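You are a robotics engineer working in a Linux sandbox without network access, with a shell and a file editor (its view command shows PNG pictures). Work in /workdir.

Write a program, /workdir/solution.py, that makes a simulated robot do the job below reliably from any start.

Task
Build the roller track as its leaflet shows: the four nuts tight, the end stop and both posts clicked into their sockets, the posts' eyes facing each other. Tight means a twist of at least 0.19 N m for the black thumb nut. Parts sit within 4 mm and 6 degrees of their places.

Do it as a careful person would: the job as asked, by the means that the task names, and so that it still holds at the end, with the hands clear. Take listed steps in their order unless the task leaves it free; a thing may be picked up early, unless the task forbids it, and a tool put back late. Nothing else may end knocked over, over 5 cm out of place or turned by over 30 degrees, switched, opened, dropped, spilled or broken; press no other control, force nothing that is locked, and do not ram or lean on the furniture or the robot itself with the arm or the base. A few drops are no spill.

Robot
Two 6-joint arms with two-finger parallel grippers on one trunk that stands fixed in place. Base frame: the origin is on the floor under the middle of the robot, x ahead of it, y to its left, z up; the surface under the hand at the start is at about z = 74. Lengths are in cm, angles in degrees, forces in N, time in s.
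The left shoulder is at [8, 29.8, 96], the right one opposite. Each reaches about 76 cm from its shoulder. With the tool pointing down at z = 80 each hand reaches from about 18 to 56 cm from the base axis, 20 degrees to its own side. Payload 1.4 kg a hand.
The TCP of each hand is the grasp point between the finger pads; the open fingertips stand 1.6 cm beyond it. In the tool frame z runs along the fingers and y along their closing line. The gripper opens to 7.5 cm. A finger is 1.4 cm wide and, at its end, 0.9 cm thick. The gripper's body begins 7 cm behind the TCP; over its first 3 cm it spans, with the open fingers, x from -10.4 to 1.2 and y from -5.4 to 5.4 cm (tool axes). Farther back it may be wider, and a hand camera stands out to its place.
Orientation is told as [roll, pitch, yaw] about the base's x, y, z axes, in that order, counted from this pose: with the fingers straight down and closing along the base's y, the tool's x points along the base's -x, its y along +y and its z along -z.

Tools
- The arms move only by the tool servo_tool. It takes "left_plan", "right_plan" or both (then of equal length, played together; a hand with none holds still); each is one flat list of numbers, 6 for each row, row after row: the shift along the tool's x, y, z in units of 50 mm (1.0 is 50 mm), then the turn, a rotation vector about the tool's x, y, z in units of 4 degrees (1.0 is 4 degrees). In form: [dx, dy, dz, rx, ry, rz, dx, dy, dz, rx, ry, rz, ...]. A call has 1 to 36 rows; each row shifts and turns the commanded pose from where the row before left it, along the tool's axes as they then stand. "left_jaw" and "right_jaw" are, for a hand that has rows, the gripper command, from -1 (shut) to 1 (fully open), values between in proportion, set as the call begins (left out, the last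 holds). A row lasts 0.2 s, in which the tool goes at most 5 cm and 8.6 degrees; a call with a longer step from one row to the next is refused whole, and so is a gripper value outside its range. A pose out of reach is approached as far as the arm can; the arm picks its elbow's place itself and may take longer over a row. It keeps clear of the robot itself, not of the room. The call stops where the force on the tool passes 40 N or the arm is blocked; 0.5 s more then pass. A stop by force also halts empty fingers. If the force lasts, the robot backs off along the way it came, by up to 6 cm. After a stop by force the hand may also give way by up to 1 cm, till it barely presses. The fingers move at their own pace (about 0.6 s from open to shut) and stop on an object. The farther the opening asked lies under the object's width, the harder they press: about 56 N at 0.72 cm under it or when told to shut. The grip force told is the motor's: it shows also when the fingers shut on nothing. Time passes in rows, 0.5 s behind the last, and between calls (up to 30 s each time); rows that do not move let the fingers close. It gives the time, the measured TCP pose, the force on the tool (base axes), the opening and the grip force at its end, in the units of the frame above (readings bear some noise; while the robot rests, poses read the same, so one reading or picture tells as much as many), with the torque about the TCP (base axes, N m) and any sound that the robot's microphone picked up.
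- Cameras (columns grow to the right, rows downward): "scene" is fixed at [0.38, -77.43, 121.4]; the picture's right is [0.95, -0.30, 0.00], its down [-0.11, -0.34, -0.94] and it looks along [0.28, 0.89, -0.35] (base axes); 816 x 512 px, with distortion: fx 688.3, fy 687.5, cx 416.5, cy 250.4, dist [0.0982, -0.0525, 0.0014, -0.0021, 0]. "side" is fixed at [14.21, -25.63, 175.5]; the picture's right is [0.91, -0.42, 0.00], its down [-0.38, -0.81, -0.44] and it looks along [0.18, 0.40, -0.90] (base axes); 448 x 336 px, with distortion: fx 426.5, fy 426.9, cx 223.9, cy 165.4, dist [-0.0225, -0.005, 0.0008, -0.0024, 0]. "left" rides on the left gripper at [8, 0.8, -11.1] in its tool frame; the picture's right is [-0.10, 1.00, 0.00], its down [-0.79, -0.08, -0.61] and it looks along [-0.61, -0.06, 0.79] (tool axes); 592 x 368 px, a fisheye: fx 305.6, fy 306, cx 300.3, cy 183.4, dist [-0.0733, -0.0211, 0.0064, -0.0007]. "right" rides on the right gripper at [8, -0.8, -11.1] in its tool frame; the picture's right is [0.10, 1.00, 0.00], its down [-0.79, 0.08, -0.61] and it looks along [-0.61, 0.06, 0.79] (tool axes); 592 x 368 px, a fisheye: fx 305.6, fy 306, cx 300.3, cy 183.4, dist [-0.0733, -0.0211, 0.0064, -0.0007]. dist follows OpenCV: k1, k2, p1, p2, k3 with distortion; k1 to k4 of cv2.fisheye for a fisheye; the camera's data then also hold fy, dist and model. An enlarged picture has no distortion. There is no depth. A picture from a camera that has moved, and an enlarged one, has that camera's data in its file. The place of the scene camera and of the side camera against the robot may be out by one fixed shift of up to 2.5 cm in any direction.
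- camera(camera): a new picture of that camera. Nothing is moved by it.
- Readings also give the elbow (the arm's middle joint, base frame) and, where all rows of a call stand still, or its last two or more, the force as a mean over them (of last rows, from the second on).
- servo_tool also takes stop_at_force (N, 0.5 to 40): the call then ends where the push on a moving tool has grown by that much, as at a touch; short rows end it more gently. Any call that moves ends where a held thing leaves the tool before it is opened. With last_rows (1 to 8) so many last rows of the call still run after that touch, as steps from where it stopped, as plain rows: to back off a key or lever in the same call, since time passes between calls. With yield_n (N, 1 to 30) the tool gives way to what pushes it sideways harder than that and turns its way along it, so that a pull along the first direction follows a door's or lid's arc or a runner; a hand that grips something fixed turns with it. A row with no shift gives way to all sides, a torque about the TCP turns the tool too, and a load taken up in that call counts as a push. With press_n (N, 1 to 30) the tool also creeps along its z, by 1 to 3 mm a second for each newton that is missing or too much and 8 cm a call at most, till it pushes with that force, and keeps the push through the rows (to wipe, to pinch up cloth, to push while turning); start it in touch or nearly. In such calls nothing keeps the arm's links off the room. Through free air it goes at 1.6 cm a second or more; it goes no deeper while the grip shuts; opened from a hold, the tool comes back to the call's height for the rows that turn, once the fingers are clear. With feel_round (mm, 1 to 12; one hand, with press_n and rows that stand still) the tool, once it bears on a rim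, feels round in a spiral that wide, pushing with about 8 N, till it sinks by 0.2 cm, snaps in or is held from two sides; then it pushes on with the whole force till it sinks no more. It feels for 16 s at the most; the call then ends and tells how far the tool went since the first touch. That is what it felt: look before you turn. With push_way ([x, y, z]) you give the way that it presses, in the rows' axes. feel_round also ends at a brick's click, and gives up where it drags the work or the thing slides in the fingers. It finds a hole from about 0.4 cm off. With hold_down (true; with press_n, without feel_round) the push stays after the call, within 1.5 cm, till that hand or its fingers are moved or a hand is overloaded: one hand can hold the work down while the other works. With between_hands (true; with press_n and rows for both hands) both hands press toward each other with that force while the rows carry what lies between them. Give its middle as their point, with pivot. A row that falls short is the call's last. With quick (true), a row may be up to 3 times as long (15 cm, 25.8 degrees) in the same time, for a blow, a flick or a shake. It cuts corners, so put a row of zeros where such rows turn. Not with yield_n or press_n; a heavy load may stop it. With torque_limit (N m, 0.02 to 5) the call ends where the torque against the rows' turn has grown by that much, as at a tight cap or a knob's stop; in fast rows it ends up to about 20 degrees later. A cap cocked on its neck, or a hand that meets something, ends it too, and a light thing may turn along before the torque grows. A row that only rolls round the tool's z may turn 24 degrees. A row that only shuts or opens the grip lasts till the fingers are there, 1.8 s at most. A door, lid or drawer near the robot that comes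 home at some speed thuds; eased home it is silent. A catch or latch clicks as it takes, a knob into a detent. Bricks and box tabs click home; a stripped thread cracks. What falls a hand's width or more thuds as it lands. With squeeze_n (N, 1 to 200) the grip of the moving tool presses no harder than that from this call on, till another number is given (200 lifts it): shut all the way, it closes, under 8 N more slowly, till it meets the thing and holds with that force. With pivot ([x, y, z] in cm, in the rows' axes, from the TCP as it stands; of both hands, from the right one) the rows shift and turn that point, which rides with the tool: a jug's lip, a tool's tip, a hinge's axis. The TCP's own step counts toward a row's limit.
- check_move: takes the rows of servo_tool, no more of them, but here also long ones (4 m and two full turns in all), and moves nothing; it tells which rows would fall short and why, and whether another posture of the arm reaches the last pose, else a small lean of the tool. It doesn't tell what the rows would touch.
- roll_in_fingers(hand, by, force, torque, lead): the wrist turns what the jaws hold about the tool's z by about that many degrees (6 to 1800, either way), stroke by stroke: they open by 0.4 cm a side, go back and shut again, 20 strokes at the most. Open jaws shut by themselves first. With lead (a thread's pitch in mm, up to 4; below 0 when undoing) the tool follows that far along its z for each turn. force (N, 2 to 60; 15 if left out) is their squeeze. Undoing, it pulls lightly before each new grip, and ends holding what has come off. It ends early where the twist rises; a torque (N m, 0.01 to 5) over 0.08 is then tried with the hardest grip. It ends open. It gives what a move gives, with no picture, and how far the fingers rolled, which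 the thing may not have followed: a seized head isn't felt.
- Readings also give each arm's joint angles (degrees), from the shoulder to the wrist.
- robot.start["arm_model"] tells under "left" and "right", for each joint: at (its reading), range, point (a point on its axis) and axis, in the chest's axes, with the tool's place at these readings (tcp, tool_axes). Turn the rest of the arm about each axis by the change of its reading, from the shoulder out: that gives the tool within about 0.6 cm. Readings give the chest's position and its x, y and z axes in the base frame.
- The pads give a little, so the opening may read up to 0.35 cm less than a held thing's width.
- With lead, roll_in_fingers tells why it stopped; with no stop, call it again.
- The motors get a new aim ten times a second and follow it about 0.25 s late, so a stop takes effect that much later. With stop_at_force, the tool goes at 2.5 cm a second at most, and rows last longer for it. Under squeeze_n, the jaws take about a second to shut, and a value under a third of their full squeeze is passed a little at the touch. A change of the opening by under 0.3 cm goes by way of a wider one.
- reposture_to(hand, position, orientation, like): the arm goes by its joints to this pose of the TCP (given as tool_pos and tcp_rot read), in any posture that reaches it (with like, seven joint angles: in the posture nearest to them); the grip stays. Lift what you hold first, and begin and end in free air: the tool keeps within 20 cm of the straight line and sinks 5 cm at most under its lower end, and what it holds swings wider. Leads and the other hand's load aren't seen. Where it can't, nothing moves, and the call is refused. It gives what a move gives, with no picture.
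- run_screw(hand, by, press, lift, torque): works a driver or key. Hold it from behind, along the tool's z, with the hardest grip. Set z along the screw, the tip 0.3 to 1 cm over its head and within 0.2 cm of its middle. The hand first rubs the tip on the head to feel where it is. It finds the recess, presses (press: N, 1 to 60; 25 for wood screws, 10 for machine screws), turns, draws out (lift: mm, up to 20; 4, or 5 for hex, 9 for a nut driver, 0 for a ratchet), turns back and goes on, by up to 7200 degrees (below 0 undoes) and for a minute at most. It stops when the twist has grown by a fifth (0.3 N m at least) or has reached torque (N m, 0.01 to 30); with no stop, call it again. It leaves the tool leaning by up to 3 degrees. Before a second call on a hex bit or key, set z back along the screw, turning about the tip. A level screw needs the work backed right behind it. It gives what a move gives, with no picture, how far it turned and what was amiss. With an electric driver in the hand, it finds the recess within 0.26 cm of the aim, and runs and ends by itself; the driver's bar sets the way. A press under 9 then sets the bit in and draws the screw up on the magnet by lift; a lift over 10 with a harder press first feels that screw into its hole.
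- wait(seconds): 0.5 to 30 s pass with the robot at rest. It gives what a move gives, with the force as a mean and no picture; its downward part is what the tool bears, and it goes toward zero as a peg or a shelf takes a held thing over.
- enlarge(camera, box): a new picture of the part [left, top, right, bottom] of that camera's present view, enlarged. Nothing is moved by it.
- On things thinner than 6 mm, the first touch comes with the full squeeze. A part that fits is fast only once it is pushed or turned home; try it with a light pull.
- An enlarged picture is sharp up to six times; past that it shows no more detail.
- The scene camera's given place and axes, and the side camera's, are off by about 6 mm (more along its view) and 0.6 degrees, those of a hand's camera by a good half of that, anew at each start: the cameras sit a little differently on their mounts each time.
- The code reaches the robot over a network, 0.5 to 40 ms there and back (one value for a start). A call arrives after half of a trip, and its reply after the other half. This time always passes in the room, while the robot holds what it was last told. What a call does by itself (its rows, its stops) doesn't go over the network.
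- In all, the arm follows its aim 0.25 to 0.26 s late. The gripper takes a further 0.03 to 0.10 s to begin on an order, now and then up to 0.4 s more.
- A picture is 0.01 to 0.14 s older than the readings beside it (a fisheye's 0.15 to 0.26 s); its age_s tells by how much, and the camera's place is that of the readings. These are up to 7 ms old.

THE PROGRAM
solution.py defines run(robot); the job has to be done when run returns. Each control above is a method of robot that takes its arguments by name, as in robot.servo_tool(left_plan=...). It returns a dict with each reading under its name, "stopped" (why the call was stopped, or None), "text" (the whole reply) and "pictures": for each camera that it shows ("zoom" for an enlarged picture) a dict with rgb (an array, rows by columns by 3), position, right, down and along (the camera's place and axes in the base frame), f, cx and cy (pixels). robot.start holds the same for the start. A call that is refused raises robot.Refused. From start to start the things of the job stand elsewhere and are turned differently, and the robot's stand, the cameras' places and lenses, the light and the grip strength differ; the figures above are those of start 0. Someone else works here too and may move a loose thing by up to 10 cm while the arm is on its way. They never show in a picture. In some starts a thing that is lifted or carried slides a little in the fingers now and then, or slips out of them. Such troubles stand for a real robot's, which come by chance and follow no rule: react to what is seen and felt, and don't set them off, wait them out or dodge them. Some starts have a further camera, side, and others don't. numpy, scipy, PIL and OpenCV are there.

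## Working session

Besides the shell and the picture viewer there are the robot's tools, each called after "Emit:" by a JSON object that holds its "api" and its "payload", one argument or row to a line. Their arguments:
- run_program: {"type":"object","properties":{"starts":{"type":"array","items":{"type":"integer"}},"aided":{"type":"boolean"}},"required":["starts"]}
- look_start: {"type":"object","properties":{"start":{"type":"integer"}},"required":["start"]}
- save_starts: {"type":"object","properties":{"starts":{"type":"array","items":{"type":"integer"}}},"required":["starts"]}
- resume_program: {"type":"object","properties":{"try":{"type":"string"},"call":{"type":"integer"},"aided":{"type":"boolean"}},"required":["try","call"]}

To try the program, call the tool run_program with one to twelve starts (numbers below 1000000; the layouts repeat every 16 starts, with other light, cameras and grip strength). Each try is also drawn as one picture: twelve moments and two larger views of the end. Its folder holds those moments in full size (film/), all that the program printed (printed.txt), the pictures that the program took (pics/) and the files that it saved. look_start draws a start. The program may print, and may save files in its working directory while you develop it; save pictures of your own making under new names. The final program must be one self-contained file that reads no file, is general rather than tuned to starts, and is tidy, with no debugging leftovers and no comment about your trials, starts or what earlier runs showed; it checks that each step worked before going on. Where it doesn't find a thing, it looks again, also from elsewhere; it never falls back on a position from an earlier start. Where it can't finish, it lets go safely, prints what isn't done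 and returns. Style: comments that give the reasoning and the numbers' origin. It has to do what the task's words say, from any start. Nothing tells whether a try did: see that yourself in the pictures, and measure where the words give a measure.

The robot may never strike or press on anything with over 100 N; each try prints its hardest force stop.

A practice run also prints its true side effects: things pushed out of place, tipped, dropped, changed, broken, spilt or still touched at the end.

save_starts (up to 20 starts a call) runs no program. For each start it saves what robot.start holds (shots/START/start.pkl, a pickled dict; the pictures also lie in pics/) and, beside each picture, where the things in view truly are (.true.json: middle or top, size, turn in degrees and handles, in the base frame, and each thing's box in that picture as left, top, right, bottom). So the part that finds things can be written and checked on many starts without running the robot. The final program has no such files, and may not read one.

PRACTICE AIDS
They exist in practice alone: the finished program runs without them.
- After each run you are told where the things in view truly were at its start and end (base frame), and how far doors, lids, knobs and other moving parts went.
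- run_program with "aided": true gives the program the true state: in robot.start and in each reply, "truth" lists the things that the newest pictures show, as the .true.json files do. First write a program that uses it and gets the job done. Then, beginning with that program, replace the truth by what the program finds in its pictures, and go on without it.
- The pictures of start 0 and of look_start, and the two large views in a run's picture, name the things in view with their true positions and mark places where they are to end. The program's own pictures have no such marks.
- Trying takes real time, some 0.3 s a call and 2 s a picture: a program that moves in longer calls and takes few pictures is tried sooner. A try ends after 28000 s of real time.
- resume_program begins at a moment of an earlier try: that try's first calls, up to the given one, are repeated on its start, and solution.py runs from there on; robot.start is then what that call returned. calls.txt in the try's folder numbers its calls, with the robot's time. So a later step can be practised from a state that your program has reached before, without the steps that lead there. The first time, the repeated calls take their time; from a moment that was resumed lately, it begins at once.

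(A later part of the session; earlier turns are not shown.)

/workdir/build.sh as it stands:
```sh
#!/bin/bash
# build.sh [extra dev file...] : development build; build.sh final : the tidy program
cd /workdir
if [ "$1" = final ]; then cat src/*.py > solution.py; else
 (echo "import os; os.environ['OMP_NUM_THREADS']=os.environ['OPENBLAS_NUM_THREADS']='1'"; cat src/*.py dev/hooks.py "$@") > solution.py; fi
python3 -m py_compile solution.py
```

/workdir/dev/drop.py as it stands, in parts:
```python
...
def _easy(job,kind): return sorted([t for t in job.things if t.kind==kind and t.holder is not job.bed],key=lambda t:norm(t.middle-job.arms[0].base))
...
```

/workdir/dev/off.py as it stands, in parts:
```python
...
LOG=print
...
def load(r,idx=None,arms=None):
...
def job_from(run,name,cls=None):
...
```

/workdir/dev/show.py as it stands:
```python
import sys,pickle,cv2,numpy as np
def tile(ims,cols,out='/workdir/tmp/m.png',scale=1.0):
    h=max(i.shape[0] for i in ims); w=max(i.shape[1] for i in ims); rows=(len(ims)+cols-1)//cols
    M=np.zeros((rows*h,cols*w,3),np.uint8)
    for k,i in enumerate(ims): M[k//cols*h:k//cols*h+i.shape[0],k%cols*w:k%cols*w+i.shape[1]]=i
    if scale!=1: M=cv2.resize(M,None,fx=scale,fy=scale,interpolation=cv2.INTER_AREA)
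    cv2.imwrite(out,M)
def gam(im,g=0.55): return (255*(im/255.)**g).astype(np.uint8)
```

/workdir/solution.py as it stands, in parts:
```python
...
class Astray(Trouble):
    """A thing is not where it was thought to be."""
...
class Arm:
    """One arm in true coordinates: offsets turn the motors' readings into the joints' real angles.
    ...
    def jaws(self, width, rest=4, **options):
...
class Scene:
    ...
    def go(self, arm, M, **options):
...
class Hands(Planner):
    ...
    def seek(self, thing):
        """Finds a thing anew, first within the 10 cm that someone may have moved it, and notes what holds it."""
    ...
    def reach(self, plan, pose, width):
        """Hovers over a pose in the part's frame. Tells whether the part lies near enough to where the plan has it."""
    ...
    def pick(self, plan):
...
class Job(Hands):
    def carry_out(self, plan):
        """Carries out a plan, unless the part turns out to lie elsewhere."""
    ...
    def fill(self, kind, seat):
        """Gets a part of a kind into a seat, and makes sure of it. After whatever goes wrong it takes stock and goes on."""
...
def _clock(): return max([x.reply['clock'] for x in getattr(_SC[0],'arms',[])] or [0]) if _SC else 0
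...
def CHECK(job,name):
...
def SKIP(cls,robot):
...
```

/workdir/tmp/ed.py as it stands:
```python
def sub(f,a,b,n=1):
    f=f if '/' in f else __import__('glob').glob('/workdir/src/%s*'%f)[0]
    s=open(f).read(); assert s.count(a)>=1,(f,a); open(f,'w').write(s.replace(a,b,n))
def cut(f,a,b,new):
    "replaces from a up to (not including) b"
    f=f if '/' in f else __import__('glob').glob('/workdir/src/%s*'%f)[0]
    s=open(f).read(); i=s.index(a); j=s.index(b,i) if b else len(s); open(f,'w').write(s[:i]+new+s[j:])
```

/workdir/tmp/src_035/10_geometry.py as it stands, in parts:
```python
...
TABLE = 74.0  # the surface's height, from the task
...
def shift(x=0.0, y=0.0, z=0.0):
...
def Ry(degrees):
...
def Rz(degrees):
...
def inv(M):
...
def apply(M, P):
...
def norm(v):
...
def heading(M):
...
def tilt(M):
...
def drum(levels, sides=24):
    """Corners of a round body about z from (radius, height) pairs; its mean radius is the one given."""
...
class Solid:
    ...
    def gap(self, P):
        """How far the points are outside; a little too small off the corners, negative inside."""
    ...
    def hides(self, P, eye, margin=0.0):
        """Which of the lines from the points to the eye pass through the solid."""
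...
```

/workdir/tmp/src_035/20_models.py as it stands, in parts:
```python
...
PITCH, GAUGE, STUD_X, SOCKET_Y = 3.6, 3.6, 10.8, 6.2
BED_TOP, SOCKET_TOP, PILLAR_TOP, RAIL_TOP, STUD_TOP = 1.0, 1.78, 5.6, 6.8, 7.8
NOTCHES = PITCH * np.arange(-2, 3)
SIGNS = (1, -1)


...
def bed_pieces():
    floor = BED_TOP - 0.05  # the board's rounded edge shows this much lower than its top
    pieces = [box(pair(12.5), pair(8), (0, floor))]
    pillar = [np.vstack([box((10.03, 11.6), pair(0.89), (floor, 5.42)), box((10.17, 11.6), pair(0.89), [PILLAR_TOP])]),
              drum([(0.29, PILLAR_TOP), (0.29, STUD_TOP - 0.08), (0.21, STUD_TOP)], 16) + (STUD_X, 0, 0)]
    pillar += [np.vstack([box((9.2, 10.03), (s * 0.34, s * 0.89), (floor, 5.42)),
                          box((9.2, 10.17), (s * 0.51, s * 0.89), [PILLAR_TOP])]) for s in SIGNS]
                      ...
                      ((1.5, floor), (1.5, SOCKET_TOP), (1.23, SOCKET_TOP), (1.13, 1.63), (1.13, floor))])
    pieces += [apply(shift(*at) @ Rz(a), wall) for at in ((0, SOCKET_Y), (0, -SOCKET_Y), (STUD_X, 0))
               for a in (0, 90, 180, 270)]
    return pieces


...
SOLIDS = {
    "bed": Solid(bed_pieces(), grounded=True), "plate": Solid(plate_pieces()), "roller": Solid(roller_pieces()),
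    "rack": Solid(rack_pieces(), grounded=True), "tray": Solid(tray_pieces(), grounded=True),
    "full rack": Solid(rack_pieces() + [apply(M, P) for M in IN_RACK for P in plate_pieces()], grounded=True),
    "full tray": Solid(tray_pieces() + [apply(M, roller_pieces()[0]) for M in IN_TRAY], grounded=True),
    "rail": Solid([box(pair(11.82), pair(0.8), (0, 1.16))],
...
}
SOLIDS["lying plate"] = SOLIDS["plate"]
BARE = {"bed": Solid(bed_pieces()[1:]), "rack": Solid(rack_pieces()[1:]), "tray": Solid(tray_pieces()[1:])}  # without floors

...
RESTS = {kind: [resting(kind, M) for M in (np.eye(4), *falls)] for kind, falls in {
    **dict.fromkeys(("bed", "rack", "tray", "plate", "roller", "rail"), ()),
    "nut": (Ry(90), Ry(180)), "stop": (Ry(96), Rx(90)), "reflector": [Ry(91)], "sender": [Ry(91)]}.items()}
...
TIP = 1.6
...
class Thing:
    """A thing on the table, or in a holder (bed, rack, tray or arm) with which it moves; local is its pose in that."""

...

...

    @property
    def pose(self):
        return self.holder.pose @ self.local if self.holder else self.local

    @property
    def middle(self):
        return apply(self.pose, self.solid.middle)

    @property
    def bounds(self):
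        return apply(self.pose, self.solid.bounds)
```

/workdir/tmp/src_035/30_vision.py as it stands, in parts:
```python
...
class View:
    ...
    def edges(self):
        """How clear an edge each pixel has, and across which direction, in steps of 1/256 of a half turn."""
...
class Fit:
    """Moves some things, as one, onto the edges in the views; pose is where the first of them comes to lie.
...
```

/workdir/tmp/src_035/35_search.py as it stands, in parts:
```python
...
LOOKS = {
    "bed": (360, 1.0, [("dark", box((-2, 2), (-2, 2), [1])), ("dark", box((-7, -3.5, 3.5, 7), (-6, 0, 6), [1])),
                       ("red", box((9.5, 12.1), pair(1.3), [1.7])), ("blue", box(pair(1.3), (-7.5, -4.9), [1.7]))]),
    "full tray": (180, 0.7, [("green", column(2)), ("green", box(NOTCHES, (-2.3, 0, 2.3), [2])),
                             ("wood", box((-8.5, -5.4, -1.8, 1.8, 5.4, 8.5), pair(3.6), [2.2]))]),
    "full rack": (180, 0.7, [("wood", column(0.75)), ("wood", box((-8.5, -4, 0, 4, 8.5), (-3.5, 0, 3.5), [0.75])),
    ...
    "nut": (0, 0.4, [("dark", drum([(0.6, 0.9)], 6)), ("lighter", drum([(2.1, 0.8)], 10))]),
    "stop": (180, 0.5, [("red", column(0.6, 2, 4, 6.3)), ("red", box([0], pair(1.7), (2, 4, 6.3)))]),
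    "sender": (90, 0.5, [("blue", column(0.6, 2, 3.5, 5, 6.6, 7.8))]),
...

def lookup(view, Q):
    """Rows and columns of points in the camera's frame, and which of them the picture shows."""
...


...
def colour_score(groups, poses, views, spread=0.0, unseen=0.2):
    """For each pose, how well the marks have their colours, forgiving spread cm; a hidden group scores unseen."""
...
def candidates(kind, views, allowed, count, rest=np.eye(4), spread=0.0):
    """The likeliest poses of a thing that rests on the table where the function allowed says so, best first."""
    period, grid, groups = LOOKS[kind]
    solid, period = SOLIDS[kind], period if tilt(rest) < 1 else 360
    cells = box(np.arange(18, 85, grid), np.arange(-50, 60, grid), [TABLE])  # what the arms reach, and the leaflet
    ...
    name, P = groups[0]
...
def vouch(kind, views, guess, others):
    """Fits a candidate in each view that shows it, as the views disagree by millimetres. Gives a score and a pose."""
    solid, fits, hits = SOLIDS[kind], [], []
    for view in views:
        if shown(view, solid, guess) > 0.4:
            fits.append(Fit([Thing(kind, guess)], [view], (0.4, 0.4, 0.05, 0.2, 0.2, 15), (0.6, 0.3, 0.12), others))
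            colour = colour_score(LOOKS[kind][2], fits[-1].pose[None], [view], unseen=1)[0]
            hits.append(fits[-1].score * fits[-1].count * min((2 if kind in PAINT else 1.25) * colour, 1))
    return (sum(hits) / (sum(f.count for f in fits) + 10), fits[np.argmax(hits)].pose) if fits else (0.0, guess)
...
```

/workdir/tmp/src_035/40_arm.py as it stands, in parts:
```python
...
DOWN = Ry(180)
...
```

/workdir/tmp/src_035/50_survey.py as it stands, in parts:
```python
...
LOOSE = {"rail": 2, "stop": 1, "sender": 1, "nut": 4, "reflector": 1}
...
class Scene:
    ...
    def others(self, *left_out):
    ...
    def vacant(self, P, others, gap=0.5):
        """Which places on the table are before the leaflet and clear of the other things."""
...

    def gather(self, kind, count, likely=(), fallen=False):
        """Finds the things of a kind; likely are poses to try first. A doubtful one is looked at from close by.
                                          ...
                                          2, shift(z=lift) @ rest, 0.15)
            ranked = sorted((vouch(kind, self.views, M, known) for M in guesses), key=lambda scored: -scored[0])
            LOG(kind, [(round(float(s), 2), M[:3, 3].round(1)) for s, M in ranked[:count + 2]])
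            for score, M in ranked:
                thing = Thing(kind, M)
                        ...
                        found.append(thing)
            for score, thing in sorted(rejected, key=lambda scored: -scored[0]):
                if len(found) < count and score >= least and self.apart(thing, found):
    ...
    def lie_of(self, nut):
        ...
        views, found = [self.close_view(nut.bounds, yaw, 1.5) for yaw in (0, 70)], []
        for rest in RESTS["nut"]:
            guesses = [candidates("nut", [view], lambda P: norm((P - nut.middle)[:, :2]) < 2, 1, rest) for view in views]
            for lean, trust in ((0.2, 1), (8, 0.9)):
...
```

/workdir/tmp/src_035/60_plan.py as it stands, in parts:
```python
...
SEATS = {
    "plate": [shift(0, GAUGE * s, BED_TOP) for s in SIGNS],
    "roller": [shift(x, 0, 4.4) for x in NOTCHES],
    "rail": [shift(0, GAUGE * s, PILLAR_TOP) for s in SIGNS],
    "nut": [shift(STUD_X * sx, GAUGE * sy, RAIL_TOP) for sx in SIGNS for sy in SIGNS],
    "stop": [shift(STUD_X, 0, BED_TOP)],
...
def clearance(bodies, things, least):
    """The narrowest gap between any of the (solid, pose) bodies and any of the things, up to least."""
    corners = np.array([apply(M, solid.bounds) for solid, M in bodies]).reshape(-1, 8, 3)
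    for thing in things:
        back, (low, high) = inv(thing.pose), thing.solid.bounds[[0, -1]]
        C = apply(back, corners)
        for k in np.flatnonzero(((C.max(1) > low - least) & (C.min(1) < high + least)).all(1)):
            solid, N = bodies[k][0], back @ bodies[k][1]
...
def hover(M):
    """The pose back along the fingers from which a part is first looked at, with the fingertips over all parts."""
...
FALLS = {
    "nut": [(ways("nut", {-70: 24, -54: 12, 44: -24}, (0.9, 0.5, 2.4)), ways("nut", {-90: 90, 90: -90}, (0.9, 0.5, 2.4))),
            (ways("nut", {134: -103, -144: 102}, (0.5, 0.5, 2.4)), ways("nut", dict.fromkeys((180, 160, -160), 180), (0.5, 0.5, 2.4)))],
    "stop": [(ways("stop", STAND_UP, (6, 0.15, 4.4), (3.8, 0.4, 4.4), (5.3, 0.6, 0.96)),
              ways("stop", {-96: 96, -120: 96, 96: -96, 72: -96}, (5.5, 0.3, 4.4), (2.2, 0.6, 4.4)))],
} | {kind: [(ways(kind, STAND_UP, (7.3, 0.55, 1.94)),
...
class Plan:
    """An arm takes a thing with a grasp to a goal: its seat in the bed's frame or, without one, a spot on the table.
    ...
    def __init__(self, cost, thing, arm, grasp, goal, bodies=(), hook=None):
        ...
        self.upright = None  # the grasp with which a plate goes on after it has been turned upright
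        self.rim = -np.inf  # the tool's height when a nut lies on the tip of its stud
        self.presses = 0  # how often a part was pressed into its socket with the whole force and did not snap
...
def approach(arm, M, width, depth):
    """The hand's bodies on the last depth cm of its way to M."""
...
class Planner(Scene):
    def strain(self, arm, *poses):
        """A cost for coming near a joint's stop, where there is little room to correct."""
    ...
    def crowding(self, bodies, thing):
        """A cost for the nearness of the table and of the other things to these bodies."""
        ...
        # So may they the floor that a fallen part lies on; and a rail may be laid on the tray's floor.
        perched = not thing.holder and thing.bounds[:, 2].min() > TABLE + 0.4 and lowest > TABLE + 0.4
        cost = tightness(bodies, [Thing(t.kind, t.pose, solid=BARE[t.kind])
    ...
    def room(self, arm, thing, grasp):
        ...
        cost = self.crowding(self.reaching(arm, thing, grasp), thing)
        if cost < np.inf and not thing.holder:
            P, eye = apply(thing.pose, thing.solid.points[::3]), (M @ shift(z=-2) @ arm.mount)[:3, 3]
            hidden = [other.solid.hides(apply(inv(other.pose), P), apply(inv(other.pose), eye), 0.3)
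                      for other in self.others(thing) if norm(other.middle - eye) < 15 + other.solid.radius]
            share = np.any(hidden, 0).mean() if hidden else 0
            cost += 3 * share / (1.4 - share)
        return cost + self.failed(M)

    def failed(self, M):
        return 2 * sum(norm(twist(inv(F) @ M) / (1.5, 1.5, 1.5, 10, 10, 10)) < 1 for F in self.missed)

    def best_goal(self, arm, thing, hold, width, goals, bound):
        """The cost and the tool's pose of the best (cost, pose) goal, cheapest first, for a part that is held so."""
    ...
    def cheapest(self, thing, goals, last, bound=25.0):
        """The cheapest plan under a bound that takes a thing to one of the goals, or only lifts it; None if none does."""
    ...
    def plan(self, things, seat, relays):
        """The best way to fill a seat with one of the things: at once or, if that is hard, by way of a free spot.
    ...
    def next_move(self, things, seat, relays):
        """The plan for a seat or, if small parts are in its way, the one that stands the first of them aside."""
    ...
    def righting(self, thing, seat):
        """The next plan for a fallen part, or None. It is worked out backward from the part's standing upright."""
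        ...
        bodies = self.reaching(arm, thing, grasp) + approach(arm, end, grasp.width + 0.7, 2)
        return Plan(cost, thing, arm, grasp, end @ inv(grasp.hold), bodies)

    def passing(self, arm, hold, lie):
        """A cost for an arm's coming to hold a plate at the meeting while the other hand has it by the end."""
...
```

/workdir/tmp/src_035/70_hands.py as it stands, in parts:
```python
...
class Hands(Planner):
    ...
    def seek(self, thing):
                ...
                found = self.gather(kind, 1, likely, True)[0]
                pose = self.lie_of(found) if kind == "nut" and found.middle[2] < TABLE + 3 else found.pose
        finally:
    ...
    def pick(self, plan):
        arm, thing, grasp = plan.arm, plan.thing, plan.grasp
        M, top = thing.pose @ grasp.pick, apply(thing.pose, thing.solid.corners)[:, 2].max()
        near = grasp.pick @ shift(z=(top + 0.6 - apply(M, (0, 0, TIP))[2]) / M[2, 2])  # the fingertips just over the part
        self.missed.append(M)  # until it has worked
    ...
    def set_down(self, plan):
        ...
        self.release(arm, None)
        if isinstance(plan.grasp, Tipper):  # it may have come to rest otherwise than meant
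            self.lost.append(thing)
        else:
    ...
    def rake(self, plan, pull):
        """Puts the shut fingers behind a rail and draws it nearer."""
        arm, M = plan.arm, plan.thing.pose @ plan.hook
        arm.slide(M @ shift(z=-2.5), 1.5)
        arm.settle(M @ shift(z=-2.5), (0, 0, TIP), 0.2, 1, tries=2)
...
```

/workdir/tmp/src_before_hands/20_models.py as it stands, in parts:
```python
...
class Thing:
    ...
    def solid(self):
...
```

```bash
cd /workdir; PYTHONPATH=tmp python3 - <<'EOF'
from ed import *
# models
sub('20','SOLIDS["lying plate"] = SOLIDS["plate"]\n','SOLIDS["lying plate"], SOLIDS["perched nut"] = SOLIDS["plate"], SOLIDS["nut"]\nFLOORS = {"bed": BED_TOP - 0.05, "rack": 0.75, "tray": 0.45}\n')
sub('20','''    @property
    def bounds(self):
        return apply(self.pose, self.solid.bounds)
''','''    @property
    def bounds(self):
        return apply(self.pose, self.solid.bounds)

    @property
    def heights(self):
        return apply(self.pose, self.solid.corners)[:, 2] - TABLE

    @property
    def perched(self):
        """Whether it has fallen onto something."""
        return not self.holder and self.heights.min() > 0.35
''')
# search
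sub('35','''    "stop": (180''','''    "perched nut": (0, 0.4, [("dark", drum([(0.6, 0.9)], 6)), ("busy", drum([(1.1, 0.9)], 8))]),
    "stop": (180''')
sub('35','''def lookup(''','''def guise(kind, M):
    """The name of a thing's looks at a pose. On the black bed a nut stands out by its edges alone."""
    return "perched nut" if kind == "nut" and 0.35 < Thing(kind, M).heights.min() < 3 else kind


def lookup(''')
sub('35','''    period, grid, groups = LOOKS[kind]
''','''    period, grid, groups = LOOKS[guise(kind, shift(z=TABLE) @ rest)]
''')
sub('35','''    solid, fits, hits = SOLIDS[kind], [], []
''','''    solid, looks, fits, hits = SOLIDS[kind], guise(kind, guess), [], []
    trust = 1 if looks == kind else 0.8  # the bed has many edges that fit by chance
''')
sub('35','colour_score(LOOKS[kind][2], fits[-1].pose[None]','colour_score(LOOKS[looks][2], fits[-1].pose[None]')
sub('35','* colour, 1))','* colour, trust))')
sub('20','SOLIDS["lying plate"], SOLIDS["perched nut"] = SOLIDS["plate"], SOLIDS["nut"]\n','SOLIDS["lying plate"] = SOLIDS["plate"]\n')
# survey
sub('50','''    def gather(''','''    def ground(self, P):
        """How high over the table a nut would lie at these places: on a holder's floor, or partly sunk in a socket."""
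        height, Q = np.zeros(len(P)), apply(inv(self.bed.pose), P)
        for holder in [thing for thing in self.things if thing.kind in FLOORS]:
            height[~self.vacant(P, [holder], 0)] = FLOORS[holder.kind]
        height[norm(Q[:, None, :2] - SOCKETS).min(1) < 1.5] = SOCKET_TOP - 0.25
        return height

    def perched_nuts(self, others):
        """The three best (score, pose) for a nut that lies on a holder, away from some other things."""
        def allowed(P):
            free = (self.ground(P) == lift) & self.vacant(P, others)
            Q = P[free] + (0, 0, lift + 1)
            free[free] = np.all([t.solid.gap(apply(inv(t.pose), Q)) > 0.7 for t in self.things], 0)
            return free

        guesses = []
        for lift, rest in itertools.product((*FLOORS.values(), SOCKET_TOP - 0.25), RESTS["nut"]):
            guesses += candidates("nut", self.views, allowed, 3, shift(z=lift) @ rest, 0.15)
        return sorted((vouch("nut", self.views, M, self.things) for M in guesses), key=first, reverse=True)[:3]

    def gather(''')
sub('50','''            LOG(kind, [(round(float(s), 2), M[:3, 3].round(1)) for s, M in ranked[:count + 2]])
''','''            ranked += self.perched_nuts([t for _, t in rejected]) if fallen and kind == "nut" else []
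            LOG(kind, [(round(float(s), 2), M[:3, 3].round(1)) for s, M in ranked[:count + 2] + ranked[-3:] * fallen])
''')
sub('50','key=lambda scored: -scored[0])\n            ranked','key=first, reverse=True)\n            ranked')
sub('50','sorted(rejected, key=lambda scored: -scored[0])','sorted(rejected, key=first, reverse=True)')
sub('50','''        for rest in RESTS["nut"]:
            guesses = [c''','''        for rest in shift(z=self.ground(nut.middle[None])[0]) @ RESTS["nut"]:
            guesses = [c''')
sub('20','SIGNS = (1, -1)\n','SOCKETS = np.array([(0, SOCKET_Y), (0, -SOCKET_Y), (STUD_X, 0)])\nSIGNS = (1, -1)\n')
sub('20','''for at in ((0, SOCKET_Y), (0, -SOCKET_Y), (STUD_X, 0))
               for a in''','''for at in SOCKETS for a in''')
sub('70','found.middle[2] < TABLE + 3 else','found.middle[2] < TABLE + 4 else')
# plan
sub('60','perched = not thing.holder and thing.bounds[:, 2].min() > TABLE + 0.4 and lowest > TABLE + 0.4','perched = thing.perched and lowest > TABLE + 0.4')
sub('60','''        if cost < np.inf and not thing.holder:
            P, eye = apply(thing.pose, thing.solid.points[::3]), (M @ shift(z=-2) @ arm.mount)[:3, 3]
            hidden = [other.solid.hides(apply(inv(other.pose), P), apply(inv(other.pose), eye), 0.3)
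                      for other in self.others(thing) if norm(other.middle - eye) < 15 + other.solid.radius]
            share = np.any(hidden, 0).mean() if hidden else 0
            cost += 3 * share / (1.4 - share)
        return cost + self.failed(M)
''','''        if cost < np.inf and not thing.holder:
            cost += self.hiding(arm, thing, M @ shift(z=-2))
        return cost + self.failed(M)

    def hiding(self, arm, thing, M):
        """A cost for the share of a thing that others hide from the camera of a hand at M."""
        P, eye = apply(thing.pose, thing.solid.points[::3]), (M @ arm.mount)[:3, 3]
        hidden = [other.solid.hides(apply(inv(other.pose), P), apply(inv(other.pose), eye), 0.3)
                  for other in self.others(thing) if norm(other.middle - eye) < 15 + other.solid.radius]
        share = np.any(hidden, 0).mean() if hidden else 0
        return 3 * share / (1.4 - share)
''')
sub('60','''        for thing in things:
            if kind in FALLS and''','''        for thing in things:
            if kind == "nut" and thing.perched:
                return self.fetching(thing, seat)
            if kind in FALLS and''')
sub('60','''    def passing(''','''    def fetching(self, nut, seat):
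        """The cheapest plan that gets a nut from a holder to the table, where it shows for sure how it lies; or None.

        Where the open fingers have no room, the shut ones press on it and draw it over the nearest edges.
        """
        spots = self.spots(nut, seat)
        best = self.righting(nut, seat) if nut.pose[2, 2] < 0.8 else spots and self.cheapest(nut, spots, False)
        bound, top = best.cost if best else 30, nut.middle * (1, 1, 0) + (0, 0, TABLE + nut.heights.max())
        holder = min((t for t in self.things if t.kind in FLOORS), key=lambda t: t.solid.gap(apply(inv(t.pose), [top]))[0])
        for angle in (0, 90, 180, 270):
            frame = holder.pose @ Rz(angle)
            way = apply(Rz(-angle), holder.solid.bounds)[:, 0].max() - apply(inv(frame), top)[0] + 3  # the wrist yields 1 cm
            pull = way * frame[:3, 0]
            swept = [(nut.solid, shift(*pull * t + (0, 0, 0.5)) @ nut.pose) for t in np.linspace(0, 1, 6)]
            fixed = [t for t in self.others(nut) if t.holder or t.kind not in LOOSE]
            base = 5 + way / 3 + 20 * max(-clearance(swept[1:], fixed, 0), 0)
            for arm, yaw, pitch, aside in itertools.product(self.arms, range(0, 360, 45), (0, -15, 15, -30, 30, -45), (0, -0.6, 0.6)):
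                # The soft arm presses with some 4 N when it is aimed 0.5 cm too low.
                M = shift(*top + aside * frame[:3, 1] - (0, 0, 0.5)) @ Rz(heading(frame) + yaw) @ Ry(pitch) @ shift(z=TIP) @ DOWN
                cost = base + abs(pitch) / 20 + abs(aside) + self.failed(M)
                cost += self.strain(arm, M, hover(M), shift(*pull) @ M) if cost < bound else 0
                if cost < bound:
                    bodies = approach(arm, M, 0, 5) + [b for t in (0.5, 1) for b in arm.bodies(shift(*pull * t) @ M, 0)]
                    cost += self.crowding(bodies, nut)
                    cost += self.hiding(arm, nut, hover(M)) if cost < bound else 0
                    if cost < bound:
                        best, bound = Plan(cost, nut, arm, None, swept[-1][1], bodies + swept, inv(nut.pose) @ M), cost - 0.2
        return best

    def passing(''')
# hands
sub('70','''        M, top = thing.pose @ grasp.pick, apply(thing.pose, thing.solid.corners)[:, 2].max()
''','''        M, top = thing.pose @ grasp.pick, TABLE + thing.heights.max()
''')
sub('70','''        if isinstance(plan.grasp, Tipper):  # it may have come to rest otherwise than meant
''','''        if isinstance(plan.grasp, Tipper) or Thing(thing.kind, plan.origin).perched:  # it may lie otherwise than meant
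''')
sub('70','''        """Puts the shut fingers behind a rail and draws it nearer."""
        arm, M = plan.arm, plan.thing.pose @ plan.hook
''','''        """Puts the shut fingers behind a rail, or on a nut, and draws it along."""
        arm, M = plan.arm, plan.thing.pose @ plan.hook
        self.missed += [M] * (plan.thing.kind == "nut")  # if it stays behind, another way is tried
''')
EOF
cat > dev/u4.py <<'EOF'
from off import *
import re
exec(open('s1.py').read().split("SOLIDS['lying")[0].split('import re')[1]); exec(open('u2.py').read().split("if __name")[0].split('import re')[1])
# planner on made-up nut poses
rng=np.random.default_rng(int(sys.argv[1]))
for s in map(int,sys.argv[2:]):
  for where in ('cor','cor','sock','side','side','end'):
    job=job_from('035_start%d'%s,'rails'); job.stuck=[]
    nut=[t for t in job.things if t.kind=='nut'][0]
    at={'cor':(rng.uniform(-12,-9.3),rng.uniform(-1.4,1.4)),'sock':(10.8,0),'side':(rng.choice([-1,1])*rng.uniform(3,11),rng.choice([-1,1])*rng.uniform(5.3,7.5)),'end':(rng.uniform(-9,-8),rng.uniform(-1.4,1.4))}[where]
    P=apply(job.bed.pose,[(*at,0)]); r=rng.choice(3,p=(.4,.25,.35))
    nut.local=shift(*P[0,:2],TABLE+job.ground(P)[0])@Rz(rng.uniform(0,360))@RESTS['nut'][r]
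    t0=time.time()
    try: p=job.next_move([nut],SEATS['nut'][0],0); o='%s %s %s cost %.1f lean %.0f'%(p.thing.kind if p.thing is nut else 'other '+p.thing.kind,p.arm.side,type(p.grasp).__name__,p.cost,tilt(p.thing.pose@(p.grasp.pick if p.grasp else p.hook)))
    except Trouble as t: o=str(t)
    print(s,where,np.round(at,1),'rest',r,o,'%.0fs'%(time.time()-t0),flush=True)
EOF
cd dev; (python3 u4.py 1 60 61 62 63 > ../tmp/a.txt 2>&1 & python3 u4.py 2 66 67 68 71 > ../tmp/b.txt 2>&1; wait); cat ../tmp/a.txt ../tmp/b.txt
```

```text
60 cor [-10.6   1.3] rest 1 nut left NoneType cost 16.0 lean 0 9s
60 cor [-11.9   0.7] rest 0 nut left Grasp cost 9.0 lean 13 12s
60 sock [10.8  0. ] rest 2 nut left NoneType cost 13.0 lean 0 58s
60 side [-7.1  5.6] rest 1 nut left NoneType cost 16.1 lean 15 12s
60 side [ 3.5 -6.7] rest 0 nut left NoneType cost 14.6 lean 0 33s
60 end [-8.3  0.8] rest 0 nut left NoneType cost 21.2 lean 15 19s
61 cor [-11.5  -1.2] rest 0 nut left NoneType cost 9.4 lean 15 22s
61 cor [-10.1   0.9] rest 0 nut left NoneType cost 10.3 lean 0 26s
61 sock [10.8  0. ] rest 2 nut right NoneType cost 15.3 lean 30 17s
61 side [ 9.7 -5.4] rest 0 the nut cannot be brought to its seat from where it seems to be 29s
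61 side [ 3.  -5.9] rest 1 nut left NoneType cost 12.0 lean 0 8s
61 end [-8.2 -0.4] rest 1 nut left NoneType cost 12.5 lean 30 9s
62 cor [-9.3 -0.7] rest 0 nut left NoneType cost 9.1 lean 0 10s
62 cor [-10.9   0.5] rest 1 nut left NoneType cost 6.9 lean 0 4s
62 sock [10.8  0. ] rest 2 nut left NoneType cost 17.5 lean 15 19s
62 side [-8.5  6.4] rest 0 nut left NoneType cost 8.5 lean 0 16s
62 side [ 9.2 -6.5] rest 1 nut left NoneType cost 7.1 lean 0 5s
62 end [-8.8  1. ] rest 0 nut left NoneType cost 9.9 lean 15 14s
63 cor [-10.3   0.5] rest 2 nut left NoneType cost 13.9 lean 15 26s
63 cor [-11.    0.4] rest 2 nut left NoneType cost 13.8 lean 30 32s
63 sock [10.8  0. ] rest 0 nut right NoneType cost 12.8 lean 30 19s
63 side [5.9 7. ] rest 0 nut left Grasp cost 4.3 lean 13 11s
63 side [-6.1  7. ] rest 2 nut left Tipper cost 4.6 lean 0 26s
63 end [-8.5  0.8] rest 1 nut left NoneType cost 14.5 lean 30 7s
66 cor [-11.3  -0.6] rest 0 nut left NoneType cost 7.6 lean 0 22s
66 cor [-10.2   0.2] rest 2 nut left NoneType cost 7.0 lean 0 47s
66 sock [10.8  0. ] rest 2 nut left NoneType cost 6.8 lean 0 47s
66 side [-4.6 -7.2] rest 1 nut left NoneType cost 6.6 lean 0 7s
66 side [-6.5  7.3] rest 1 nut left NoneType cost 8.6 lean 0 9s
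66 end [-8.3 -0.1] rest 2 nut left NoneType cost 10.8 lean 30 41s
67 cor [-11.    1.3] rest 0 other sender left Grasp cost 0.2 lean 0 24s
67 cor [-11.7  -1.3] rest 1 other sender left Grasp cost 0.2 lean 0 10s
67 sock [10.8  0. ] rest 1 nut left NoneType cost 6.6 lean 0 6s
67 side [-3.1  6. ] rest 0 other sender left Grasp cost 0.1 lean 0 22s
67 side [-3.4 -6.2] rest 0 nut left Grasp cost 6.6 lean 17 15s
67 end [-8.1  1.3] rest 0 the nut cannot be brought to its seat from where it seems to be 16s
68 cor [-10.5   0.8] rest 2 nut left NoneType cost 7.7 lean 0 24s
68 cor [-11.9   1.3] rest 1 nut left NoneType cost 7.9 lean 0 4s
68 sock [10.8  0. ] rest 0 nut left NoneType cost 7.2 lean 0 14s
68 side [ 7.4 -5.9] rest 2 nut left NoneType cost 8.6 lean 15 22s
68 side [-9.5 -5.6] rest 0 nut left NoneType cost 12.5 lean 15 14s
68 end [-8.4  0.5] rest 2 nut left NoneType cost 10.3 lean 30 25s
71 cor [-11.6  -0.3] rest 0 nut left NoneType cost 7.0 lean 0 24s
71 cor [-10.9  -0.6] rest 1 nut left NoneType cost 7.0 lean 0 13s
71 sock [10.8  0. ] rest 0 nut left NoneType cost 7.8 lean 0 35s
71 side [ 8.7 -5.8] rest 0 nut left NoneType cost 10.9 lean 0 29s
71 side [-4.9  6.3] rest 1 nut left NoneType cost 7.9 lean 0 13s
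71 end [-8.3  0.7] rest 0 nut left NoneType cost 10.6 lean 30 22s
```

```bash
cd /workdir; PYTHONPATH=tmp python3 - <<'EOF'
from ed import *
sub('70','''        if isinstance(plan.grasp, Tipper) or Thing(thing.kind, plan.origin).perched:  # it may lie otherwise than meant
''','''        if plan.unsure:
''')
sub('60','''        self.rim = -np.inf''','''        self.unsure = False  # whether the thing may come to rest otherwise than meant
        self.rim = -np.inf''')
sub('60','''        return Plan(cost, thing, arm, grasp, end @ inv(grasp.hold), bodies)
''','''        plan = Plan(cost, thing, arm, grasp, end @ inv(grasp.hold), bodies)
        plan.unsure = True
        return plan
''')
sub('60','''inv(nut.pose) @ M), cost - 0.2
        return best
''','''inv(nut.pose) @ M), cost - 0.2
        if best:
            best.unsure = True
        return best
''')
sub('60','if kind == "nut" and thing.perched:','if kind == "nut" and self.ground(thing.middle[None])[0]:')
sub('60','perched = thing.perched and lowest','perched = not thing.holder and thing.heights.min() > 0.35 and lowest')
cut('20','\n    @property\n    def perched',None,'\n\n')
EOF
tail -12 src/20*; cat > dev/u5.py <<'EOF'
from off import *
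import re
# false alarms of a lengthwise scan in the watcher's view
for d in sorted(glob.glob('/workdir/runs/%s_start*'%sys.argv[1]))[int(sys.argv[2])::2]:
    r=os.path.basename(d); idx=[]
    for f in glob.glob(d+'/views/*.pkl'):
        m=pickle.load(open(f,'rb'))
        if any(h is not None and m['things'][h][0]=='rail' for _,_,h in m['other']): idx.append(int(os.path.basename(f)[:-4]))
    o=''
    for i in sorted(idx):
        v=load(r,[i])[0]; h=[h for _,_,h in v.meta['other']][0]; rail=v.things[h]; xs=np.arange(-2,2.1,0.4)
        t0=time.time(); F=[Fit([Thing('rail',rail.pose@shift(x))],[v],(0.1,0.1,0.2,0.3,1,0.3),(0.2,0.08),[t for t in v.things if t is not rail]) for x in xs]
        s=np.array([f.score for f in F]); k=s.argmax(); o+=' %d:%.2f'%(i,s[5])+('(%.1f x%.2f)'%(xs[k],s[k]/s[5]) if k!=5 and s[k]>1.03*s[5] else '')
    print(r,o,'%.2fs'%(time.time()-t0),flush=True)
EOF
cd dev; (python3 u5.py 035 0 > ../tmp/a.txt 2>&1 & python3 u5.py 035 1 > ../tmp/b.txt 2>&1; wait); cat ../tmp/a.txt ../tmp/b.txt;  (python3 u5.py 032 0 > ../tmp/a.txt 2>&1 & python3 u5.py 032 1 > ../tmp/b.txt 2>&1; wait); cat ../tmp/a.txt ../tmp/b.txt
```

```text
    def middle(self):
        return apply(self.pose, self.solid.middle)

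    @property
    def bounds(self):
        return apply(self.pose, self.solid.bounds)

    @property
    def heights(self):
        return apply(self.pose, self.solid.corners)[:, 2] - TABLE


035_start60  92:0.82 94:0.84 96:0.79 98:0.85 104:0.81 106:0.86 108:0.86 110:0.77 0.54s
035_start62  108:0.78 110:0.81 112:0.82 114:0.80 127:0.82 129:0.79 131:0.80 133:0.79 0.41s
035_start64  0.42s
035_start67  93:0.57(2.0 x1.40) 95:0.82 97:0.84 99:0.80 110:0.80 112:0.80 114:0.79 116:0.78 0.36s
035_start71  93:0.78 95:0.79 97:0.76 99:0.79 110:0.79 112:0.74 114:0.75 116:0.72 0.41s
035_start61  88:0.84 90:0.83 92:0.81 94:0.82 100:0.55(-0.4 x1.32) 102:0.63 104:0.65(-0.4 x1.04) 106:0.63 0.44s
035_start63  93:0.54(0.4 x1.46) 95:0.80 97:0.80 99:0.81 105:0.63(-0.4 x1.30) 107:0.56(-1.2 x1.37) 109:0.63(-1.6 x1.35) 111:0.50(-1.2 x1.38) 113:0.53(-1.6 x1.43) 115:0.51(-1.6 x1.46) 117:0.61(-1.6 x1.36) 119:0.53(-1.6 x1.37) 121:0.49(-0.8 x1.36) 123:0.55(-0.8 x1.26) 125:0.53(-1.2 x1.37) 127:0.64(-1.2 x1.32) 129:0.55(-1.2 x1.35) 131:0.53(-1.2 x1.43) 133:0.52(-1.2 x1.36) 135:0.63(-1.2 x1.31) 137:0.65(-1.2 x1.28) 139:0.58(-1.2 x1.32) 141:0.49(-1.2 x1.42) 143:0.57(-1.2 x1.35) 145:0.60(-1.2 x1.33) 152:0.78 154:0.83 156:0.77 158:0.73 0.37s
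035_start66  88:0.73 90:0.74 92:0.77(0.4 x1.08) 94:0.70 100:0.76 102:0.75 104:0.76 106:0.76 0.35s
035_start68  93:0.88 95:0.87 97:0.86 99:0.83 113:0.32 115:0.82 117:0.84 119:0.82 0.33s
035_start72  98:0.80 100:0.77 102:0.82 104:0.76 106:0.82 108:0.71 110:0.79 112:0.71 114:0.82 116:0.68 118:0.79 120:0.70 122:0.77 124:0.75 126:0.80 128:0.72 130:0.81 132:0.75 134:0.79 136:0.77 138:0.77 145:0.67(-0.4 x1.05) 147:0.75 149:0.77 151:0.78 157:0.67 159:0.73 161:0.67(0.4 x1.04) 163:0.65 0.31s
032_start60  110:0.81 112:0.81 114:0.80 116:0.86 122:0.70(0.4 x1.14) 124:0.84 126:0.86 128:0.86 0.45s
032_start62  0.59s
032_start64  107:0.61(-0.4 x1.05) 109:0.62 111:0.67 113:0.63 124:0.68 126:0.68 128:0.69 130:0.70 0.38s
032_start66  106:0.72 108:0.73(-0.4 x1.04) 110:0.80 112:0.76 118:0.74 120:0.51(0.4 x1.40) 122:0.73 124:0.75 0.34s
032_start68  106:0.62 108:0.53(-0.4 x1.12) 110:0.57 112:0.55 126:0.78(0.8 x1.04) 128:0.81 130:0.82 132:0.80 0.34s
032_start71  111:0.78 113:0.82 115:0.82 117:0.80 119:0.78 121:0.80 131:0.66 133:0.70 135:0.77 137:0.84 139:0.84 141:0.87 143:0.87 145:0.85 147:0.89 149:0.83 0.43s
032_start61  106:0.76 108:0.83 110:0.77 112:0.81 118:0.27(-0.4 x1.52) 120:0.40(-1.2 x1.34) 122:0.46(-1.6 x1.29) 124:0.50(-0.8 x1.28) 126:0.49(-0.8 x1.41) 128:0.54(-0.4 x1.33) 130:0.46(0.4 x1.45) 132:0.71 134:0.52(0.4 x1.36) 136:0.53(-0.4 x1.30) 138:0.51(-0.4 x1.29) 140:0.59(0.4 x1.18) 142:0.68 144:0.67 146:0.66 0.42s
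032_start63  116:0.87 118:0.86 120:0.85 122:0.87 128:0.57(-0.8 x1.32) 130:0.58(-0.8 x1.33) 132:0.66(-0.8 x1.31) 134:0.84 136:0.86 138:0.86 140:0.86 142:0.74 0.39s
032_start65  137:0.76 139:0.78 141:0.80 143:0.81 145:0.81 147:0.82 149:0.82 151:0.83 153:0.83 155:0.83 175:0.49(0.8 x1.45) 177:0.73 179:0.70 181:0.66(-0.4 x1.04) 0.35s
032_start67  110:0.63(-0.8 x1.27) 112:0.80(-0.8 x1.09) 114:0.83 116:0.77 127:0.81 129:0.76 131:0.77 133:0.77 0.31s
032_start69  159:0.65(-0.8 x1.33) 161:0.85 163:0.84 165:0.77 185:0.33(-0.4 x2.33) 187:0.82 189:0.81 191:0.83 193:0.81 195:0.82 197:0.82 199:0.82 201:0.81 203:0.83 205:0.83 207:0.78 0.36s
032_start72  116:0.81 118:0.80 120:0.80 122:0.84 128:0.69 130:0.66 132:0.69 134:0.63 0.25s
```

```bash
cd /workdir/dev; cat > u6.py <<'EOF'
from off import *
for d in sorted(glob.glob('/workdir/runs/%s_start*'%sys.argv[1]))[int(sys.argv[2])::2]:
    r=os.path.basename(d); idx=[]
    for f in glob.glob(d+'/views/*.pkl'):
        m=pickle.load(open(f,'rb'))
        if any(h is not None and m['things'][h][0]=='rail' for _,_,h in m['other']): idx.append(int(os.path.basename(f)[:-4]))
    o=''
    for i in sorted(idx):
        V=load(r,[i-1,i]); v=V[1]; h=[h for _,_,h in v.meta['other']][0]; rail=v.things[h]; xs=np.arange(-2,2.1,0.5)
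        t0=time.time(); F=[Fit([Thing('rail',rail.pose@shift(x))],V,(0.2,0.04,0.2,0.3,1,0.3),(0.25,0.15,0.08),[t for t in v.things if t is not rail]) for x in xs]
        s=np.array([f.each[2] if len(f.each)>2 else 0 for f in F]); j=np.array([f.score for f in F]); k=j.argmax(); o+=' %d:%.2f'%(i,s[4])+('(%.1f w%.2f j%.2f)'%(xs[k]+(inv(rail.pose@shift(xs[k]))@F[k].pose)[0,3],s[k]/s[4],j[k]/j[4]) if k!=4 and j[k]>1.01*j[4] else '')
    print(r,o,'%.2fs'%(time.time()-t0),flush=True)
EOF
for r in 035 032; do (python3 u6.py $r 0 > ../tmp/a.txt 2>&1 & python3 u6.py $r 1 > ../tmp/b.txt 2>&1; wait); cat ../tmp/a.txt ../tmp/b.txt; done
```

```text
035_start60  92:0.84 94:0.87 96:0.81 98:0.87 104:0.69 106:0.65 108:0.71 110:0.75 0.89s
035_start62  108:0.82 110:0.83 112:0.85 114:0.83 127:0.84 129:0.82 131:0.82 133:0.81 1.15s
035_start64  1.16s
035_start67  93:0.59(0.9 w1.30 j1.16) 95:0.83 97:0.86 99:0.85 110:0.39 112:0.42 114:0.43 116:0.49 0.71s
035_start71  93:0.65(-0.5 w1.21 j1.11) 95:0.79(-0.2 w0.99 j1.02) 97:0.75(-0.2 w1.00 j1.02) 99:0.75 110:0.73 112:0.73 114:0.68 116:0.64 0.80s
035_start61  88:0.85 90:0.82 92:0.80 94:0.85 100:0.73 102:0.63 104:0.65 106:0.65 0.90s
035_start63  93:0.79 95:0.81 97:0.82 99:0.83 105:0.58(-2.1 w0.72 j1.38) 107:0.53(-1.3 w1.41 j1.24) 109:0.59(-1.6 w1.46 j1.18) 111:0.41(-1.6 w1.55 j1.32) 113:0.36(-2.4 w0.95 j1.16) 115:0.37(-1.6 w1.51 j1.15) 117:0.60(-1.5 w1.36 j1.11) 119:0.52(-1.5 w1.38 j1.11) 121:0.47(-2.2 w1.09 j1.10) 123:0.51(-2.2 w1.13 j1.38) 125:0.53(-2.2 w1.02 j1.03) 127:0.64(-2.2 w1.13 j1.09) 129:0.55(-2.2 w1.07 j1.04) 131:0.51(-2.2 w1.13 j1.09) 133:0.51(-2.2 w1.05 j1.05) 135:0.60(-2.2 w1.11 j1.08) 137:0.62(-2.1 w1.11 j1.05) 139:0.55(-2.3 w1.08 j1.05) 141:0.50(-2.2 w1.02 j1.05) 143:0.53(-2.2 w1.18 j1.08) 145:0.59(-1.9 w1.04 j1.04) 152:0.75 154:0.83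 156:0.75 158:0.71 0.89s
035_start66  88:0.68 90:0.74 92:0.80 94:0.73 100:0.77 102:0.77 104:0.80 106:0.78 0.89s
035_start68  93:0.91 95:0.90 97:0.89 99:0.86 113:0.44 115:0.73 117:0.86 119:0.87 0.87s
035_start72  98:0.51 100:0.48 102:0.39 104:0.39 106:0.37 108:0.43 110:0.37 112:0.43 114:0.36 116:0.42 118:0.39 120:0.43 122:0.37 124:0.38 126:0.38 128:0.37 130:0.38 132:0.42 134:0.35 136:0.38 138:0.36 145:0.50 147:0.70 149:0.70(0.1 w1.01 j1.01) 151:0.76 157:0.61 159:0.64 161:0.57 163:0.60(-2.1 w0.67 j1.03) 0.88s
032_start60  110:0.84 112:0.83 114:0.82 116:0.89 122:0.66(0.4 w1.20 j1.17) 124:0.86 126:0.89 128:0.86 0.84s
032_start62  0.86s
032_start64  107:0.61 109:0.60 111:0.67 113:0.65 124:0.69 126:0.69 128:0.68 130:0.71 0.97s
032_start66  106:0.45(-1.9 w0.98 j1.23) 108:0.63(-0.6 w1.19 j1.19) 110:0.80 112:0.77 118:0.71 120:0.73 122:0.73 124:0.76 0.93s
032_start68  106:0.66 108:0.58 110:0.62 112:0.58 126:0.71 128:0.76 130:0.80 132:0.79 0.92s
032_start71  111:0.72(-0.5 w1.11 j1.05) 113:0.79(0.1 w1.02 j1.02) 115:0.75(0.6 w1.07 j1.02) 117:0.82(-0.2 w1.00 j1.01) 119:0.78 121:0.82 131:0.67(-2.1 w0.61 j1.09) 133:0.62(-2.1 w0.71 j1.11) 135:0.75(-2.0 w0.73 j1.02) 137:0.84 139:0.75(-0.7 w0.86 j1.05) 141:0.72(-1.7 w0.69 j1.05) 143:0.71(-1.8 w0.64 j1.07) 145:0.72(-1.7 w0.56 j1.04) 147:0.66(-1.5 w0.56 j1.09) 149:0.71(-1.3 w0.76 j1.06) 1.14s
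032_start61  106:0.78 108:0.79 110:0.79 112:0.84 118:0.38(0.7 w0.79 j1.06) 120:0.41(1.5 w0.98 j1.03) 122:0.45(0.8 w0.93 j1.02) 124:0.51(-0.5 w1.23 j1.04) 126:0.50(-0.4 w1.38 j1.15) 128:0.52(-0.6 w1.38 j1.05) 130:0.46(0.6 w1.29 j1.05) 132:0.73 134:0.75 136:0.54(-0.4 w1.29 j1.03) 138:0.53(0.9 w1.04 j1.02) 140:0.58(0.9 w1.03 j1.03) 142:0.64 144:0.69 146:0.67 0.78s
032_start63  116:0.78 118:0.78(-0.1 w1.11 j1.02) 120:0.82 122:0.89 128:0.45(-0.9 w1.42 j1.20) 130:0.56(-0.9 w1.36 j1.18) 132:0.65(-0.9 w1.33 j1.15) 134:0.83 136:0.80 138:0.80(-1.3 w0.87 j1.02) 140:0.82 142:0.76 0.92s
032_start65  137:0.70(-0.6 w1.09 j1.08) 139:0.72(-0.4 w1.10 j1.09) 141:0.82 143:0.83 145:0.83 147:0.84 149:0.84 151:0.85 153:0.85 155:0.85 175:0.52(0.5 w1.31 j1.11) 177:0.70 179:0.72 181:0.69 0.87s
032_start67  110:0.43(-0.7 w1.41 j1.09) 112:0.57 114:0.66 116:0.64 127:0.47 129:0.51 131:0.50 133:0.77 0.74s
032_start69  159:0.63(-0.5 w1.39 j1.15) 161:0.87 163:0.86 165:0.78 185:0.83 187:0.84 189:0.84 191:0.84(0.0 w0.99 j1.04) 193:0.83 195:0.84 197:0.84(0.1 w0.99 j1.01) 199:0.83 201:0.84 203:0.85 205:0.79 207:0.79 0.88s
032_start72  116:0.83 118:0.83 120:0.84 122:0.88 128:0.61 130:0.60 132:0.65 134:0.58(-2.0 w0.70 j1.02) 0.68s
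```

```bash
cd /workdir; cat > dev/e23.py <<'EOF'
_an2=Arm.note
def _capped(self,reply):
    _an2(self,reply)
    if reply['clock']>900: raise RuntimeError('practice cap')
Arm.note=_capped
def run(robot):
    try:
        job=SKIP(Job,robot)
        for kind in ('plate','roller','rail'):
            for seat in SEATS[kind]: job.fill(kind,seat)
        CHECK(job,'rails'); seat=SEATS['nut'][0]
        for k in range(4):
            if _clock()>800: break
            try:
                job.stuck=[]; job.lost=[]
                nuts=[t for t in _easy(job,'nut') if t.pose[2,2]>0.8 and not job.ground(t.middle[None])[0]]
                plan=min((p for p in (job.cheapest(t,None,False) for t in nuts) if p),key=lambda p:p.cost); arm,nut=plan.arm,plan.thing
                job.reach(plan,plan.grasp.pick,plan.grasp.opening); job.pick(plan)
                at=[(-10.8,_RNG.uniform(-.6,.6)),(_RNG.uniform(10,11.5),_RNG.uniform(-.8,.8)),(_RNG.uniform(-9,9),_RNG.choice([-1,1])*6)][_RNG.choice(3,p=(.45,.3,.25))]
                Ms=[job.bed.pose@shift(*at,7.6)@Rz(a)@inv(nut.local) for a in range(0,360,20)]
                job.go(arm,max(Ms,key=arm.margin)); arm.held=None; arm.jaws(4.5); arm.held=nut
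                LOG('DROP',at); job.free(Astray(nut,'slipped')); CHECK(job,'n'+'abcd'[k])
                for _ in range(4):
                    try:
                        while job.lost: job.seek(job.lost[0]); job.lost.pop(0)
                        LOG('AT',apply(inv(job.bed.pose),nut.middle),nut.pose[2,2])
                        if nut.holder or not job.ground(nut.middle[None])[0]: break
                        plan=job.next_move([nut],seat,0); LOG('PLAN',plan.thing.kind,plan.arm.side,type(plan.grasp).__name__,plan.cost,tilt(plan.thing.pose@(plan.grasp.pick if plan.grasp else plan.hook)))
                        job.carry_out(plan)
                    except Missing: raise
                    except Trouble as t: LOG('TROUBLE',t); job.free(t)
            except Trouble as t: LOG('TROUBLE',t); job.things.remove(nut)
    except Exception: LOG(_tb.format_exc())
EOF
./build.sh dev/drop.py dev/e23.py; sed -i '/^_DROP=/,/^Arm.play=_play/{/_RNG=/!d}' solution.py; python3 -m py_compile solution.py; grep -n "_RNG=" solution.py
```

```text
2508:_DROP={'after':None,'at':None}; _RNG=np.random.default_rng(_START*7+globals().get('SEED',0))
```

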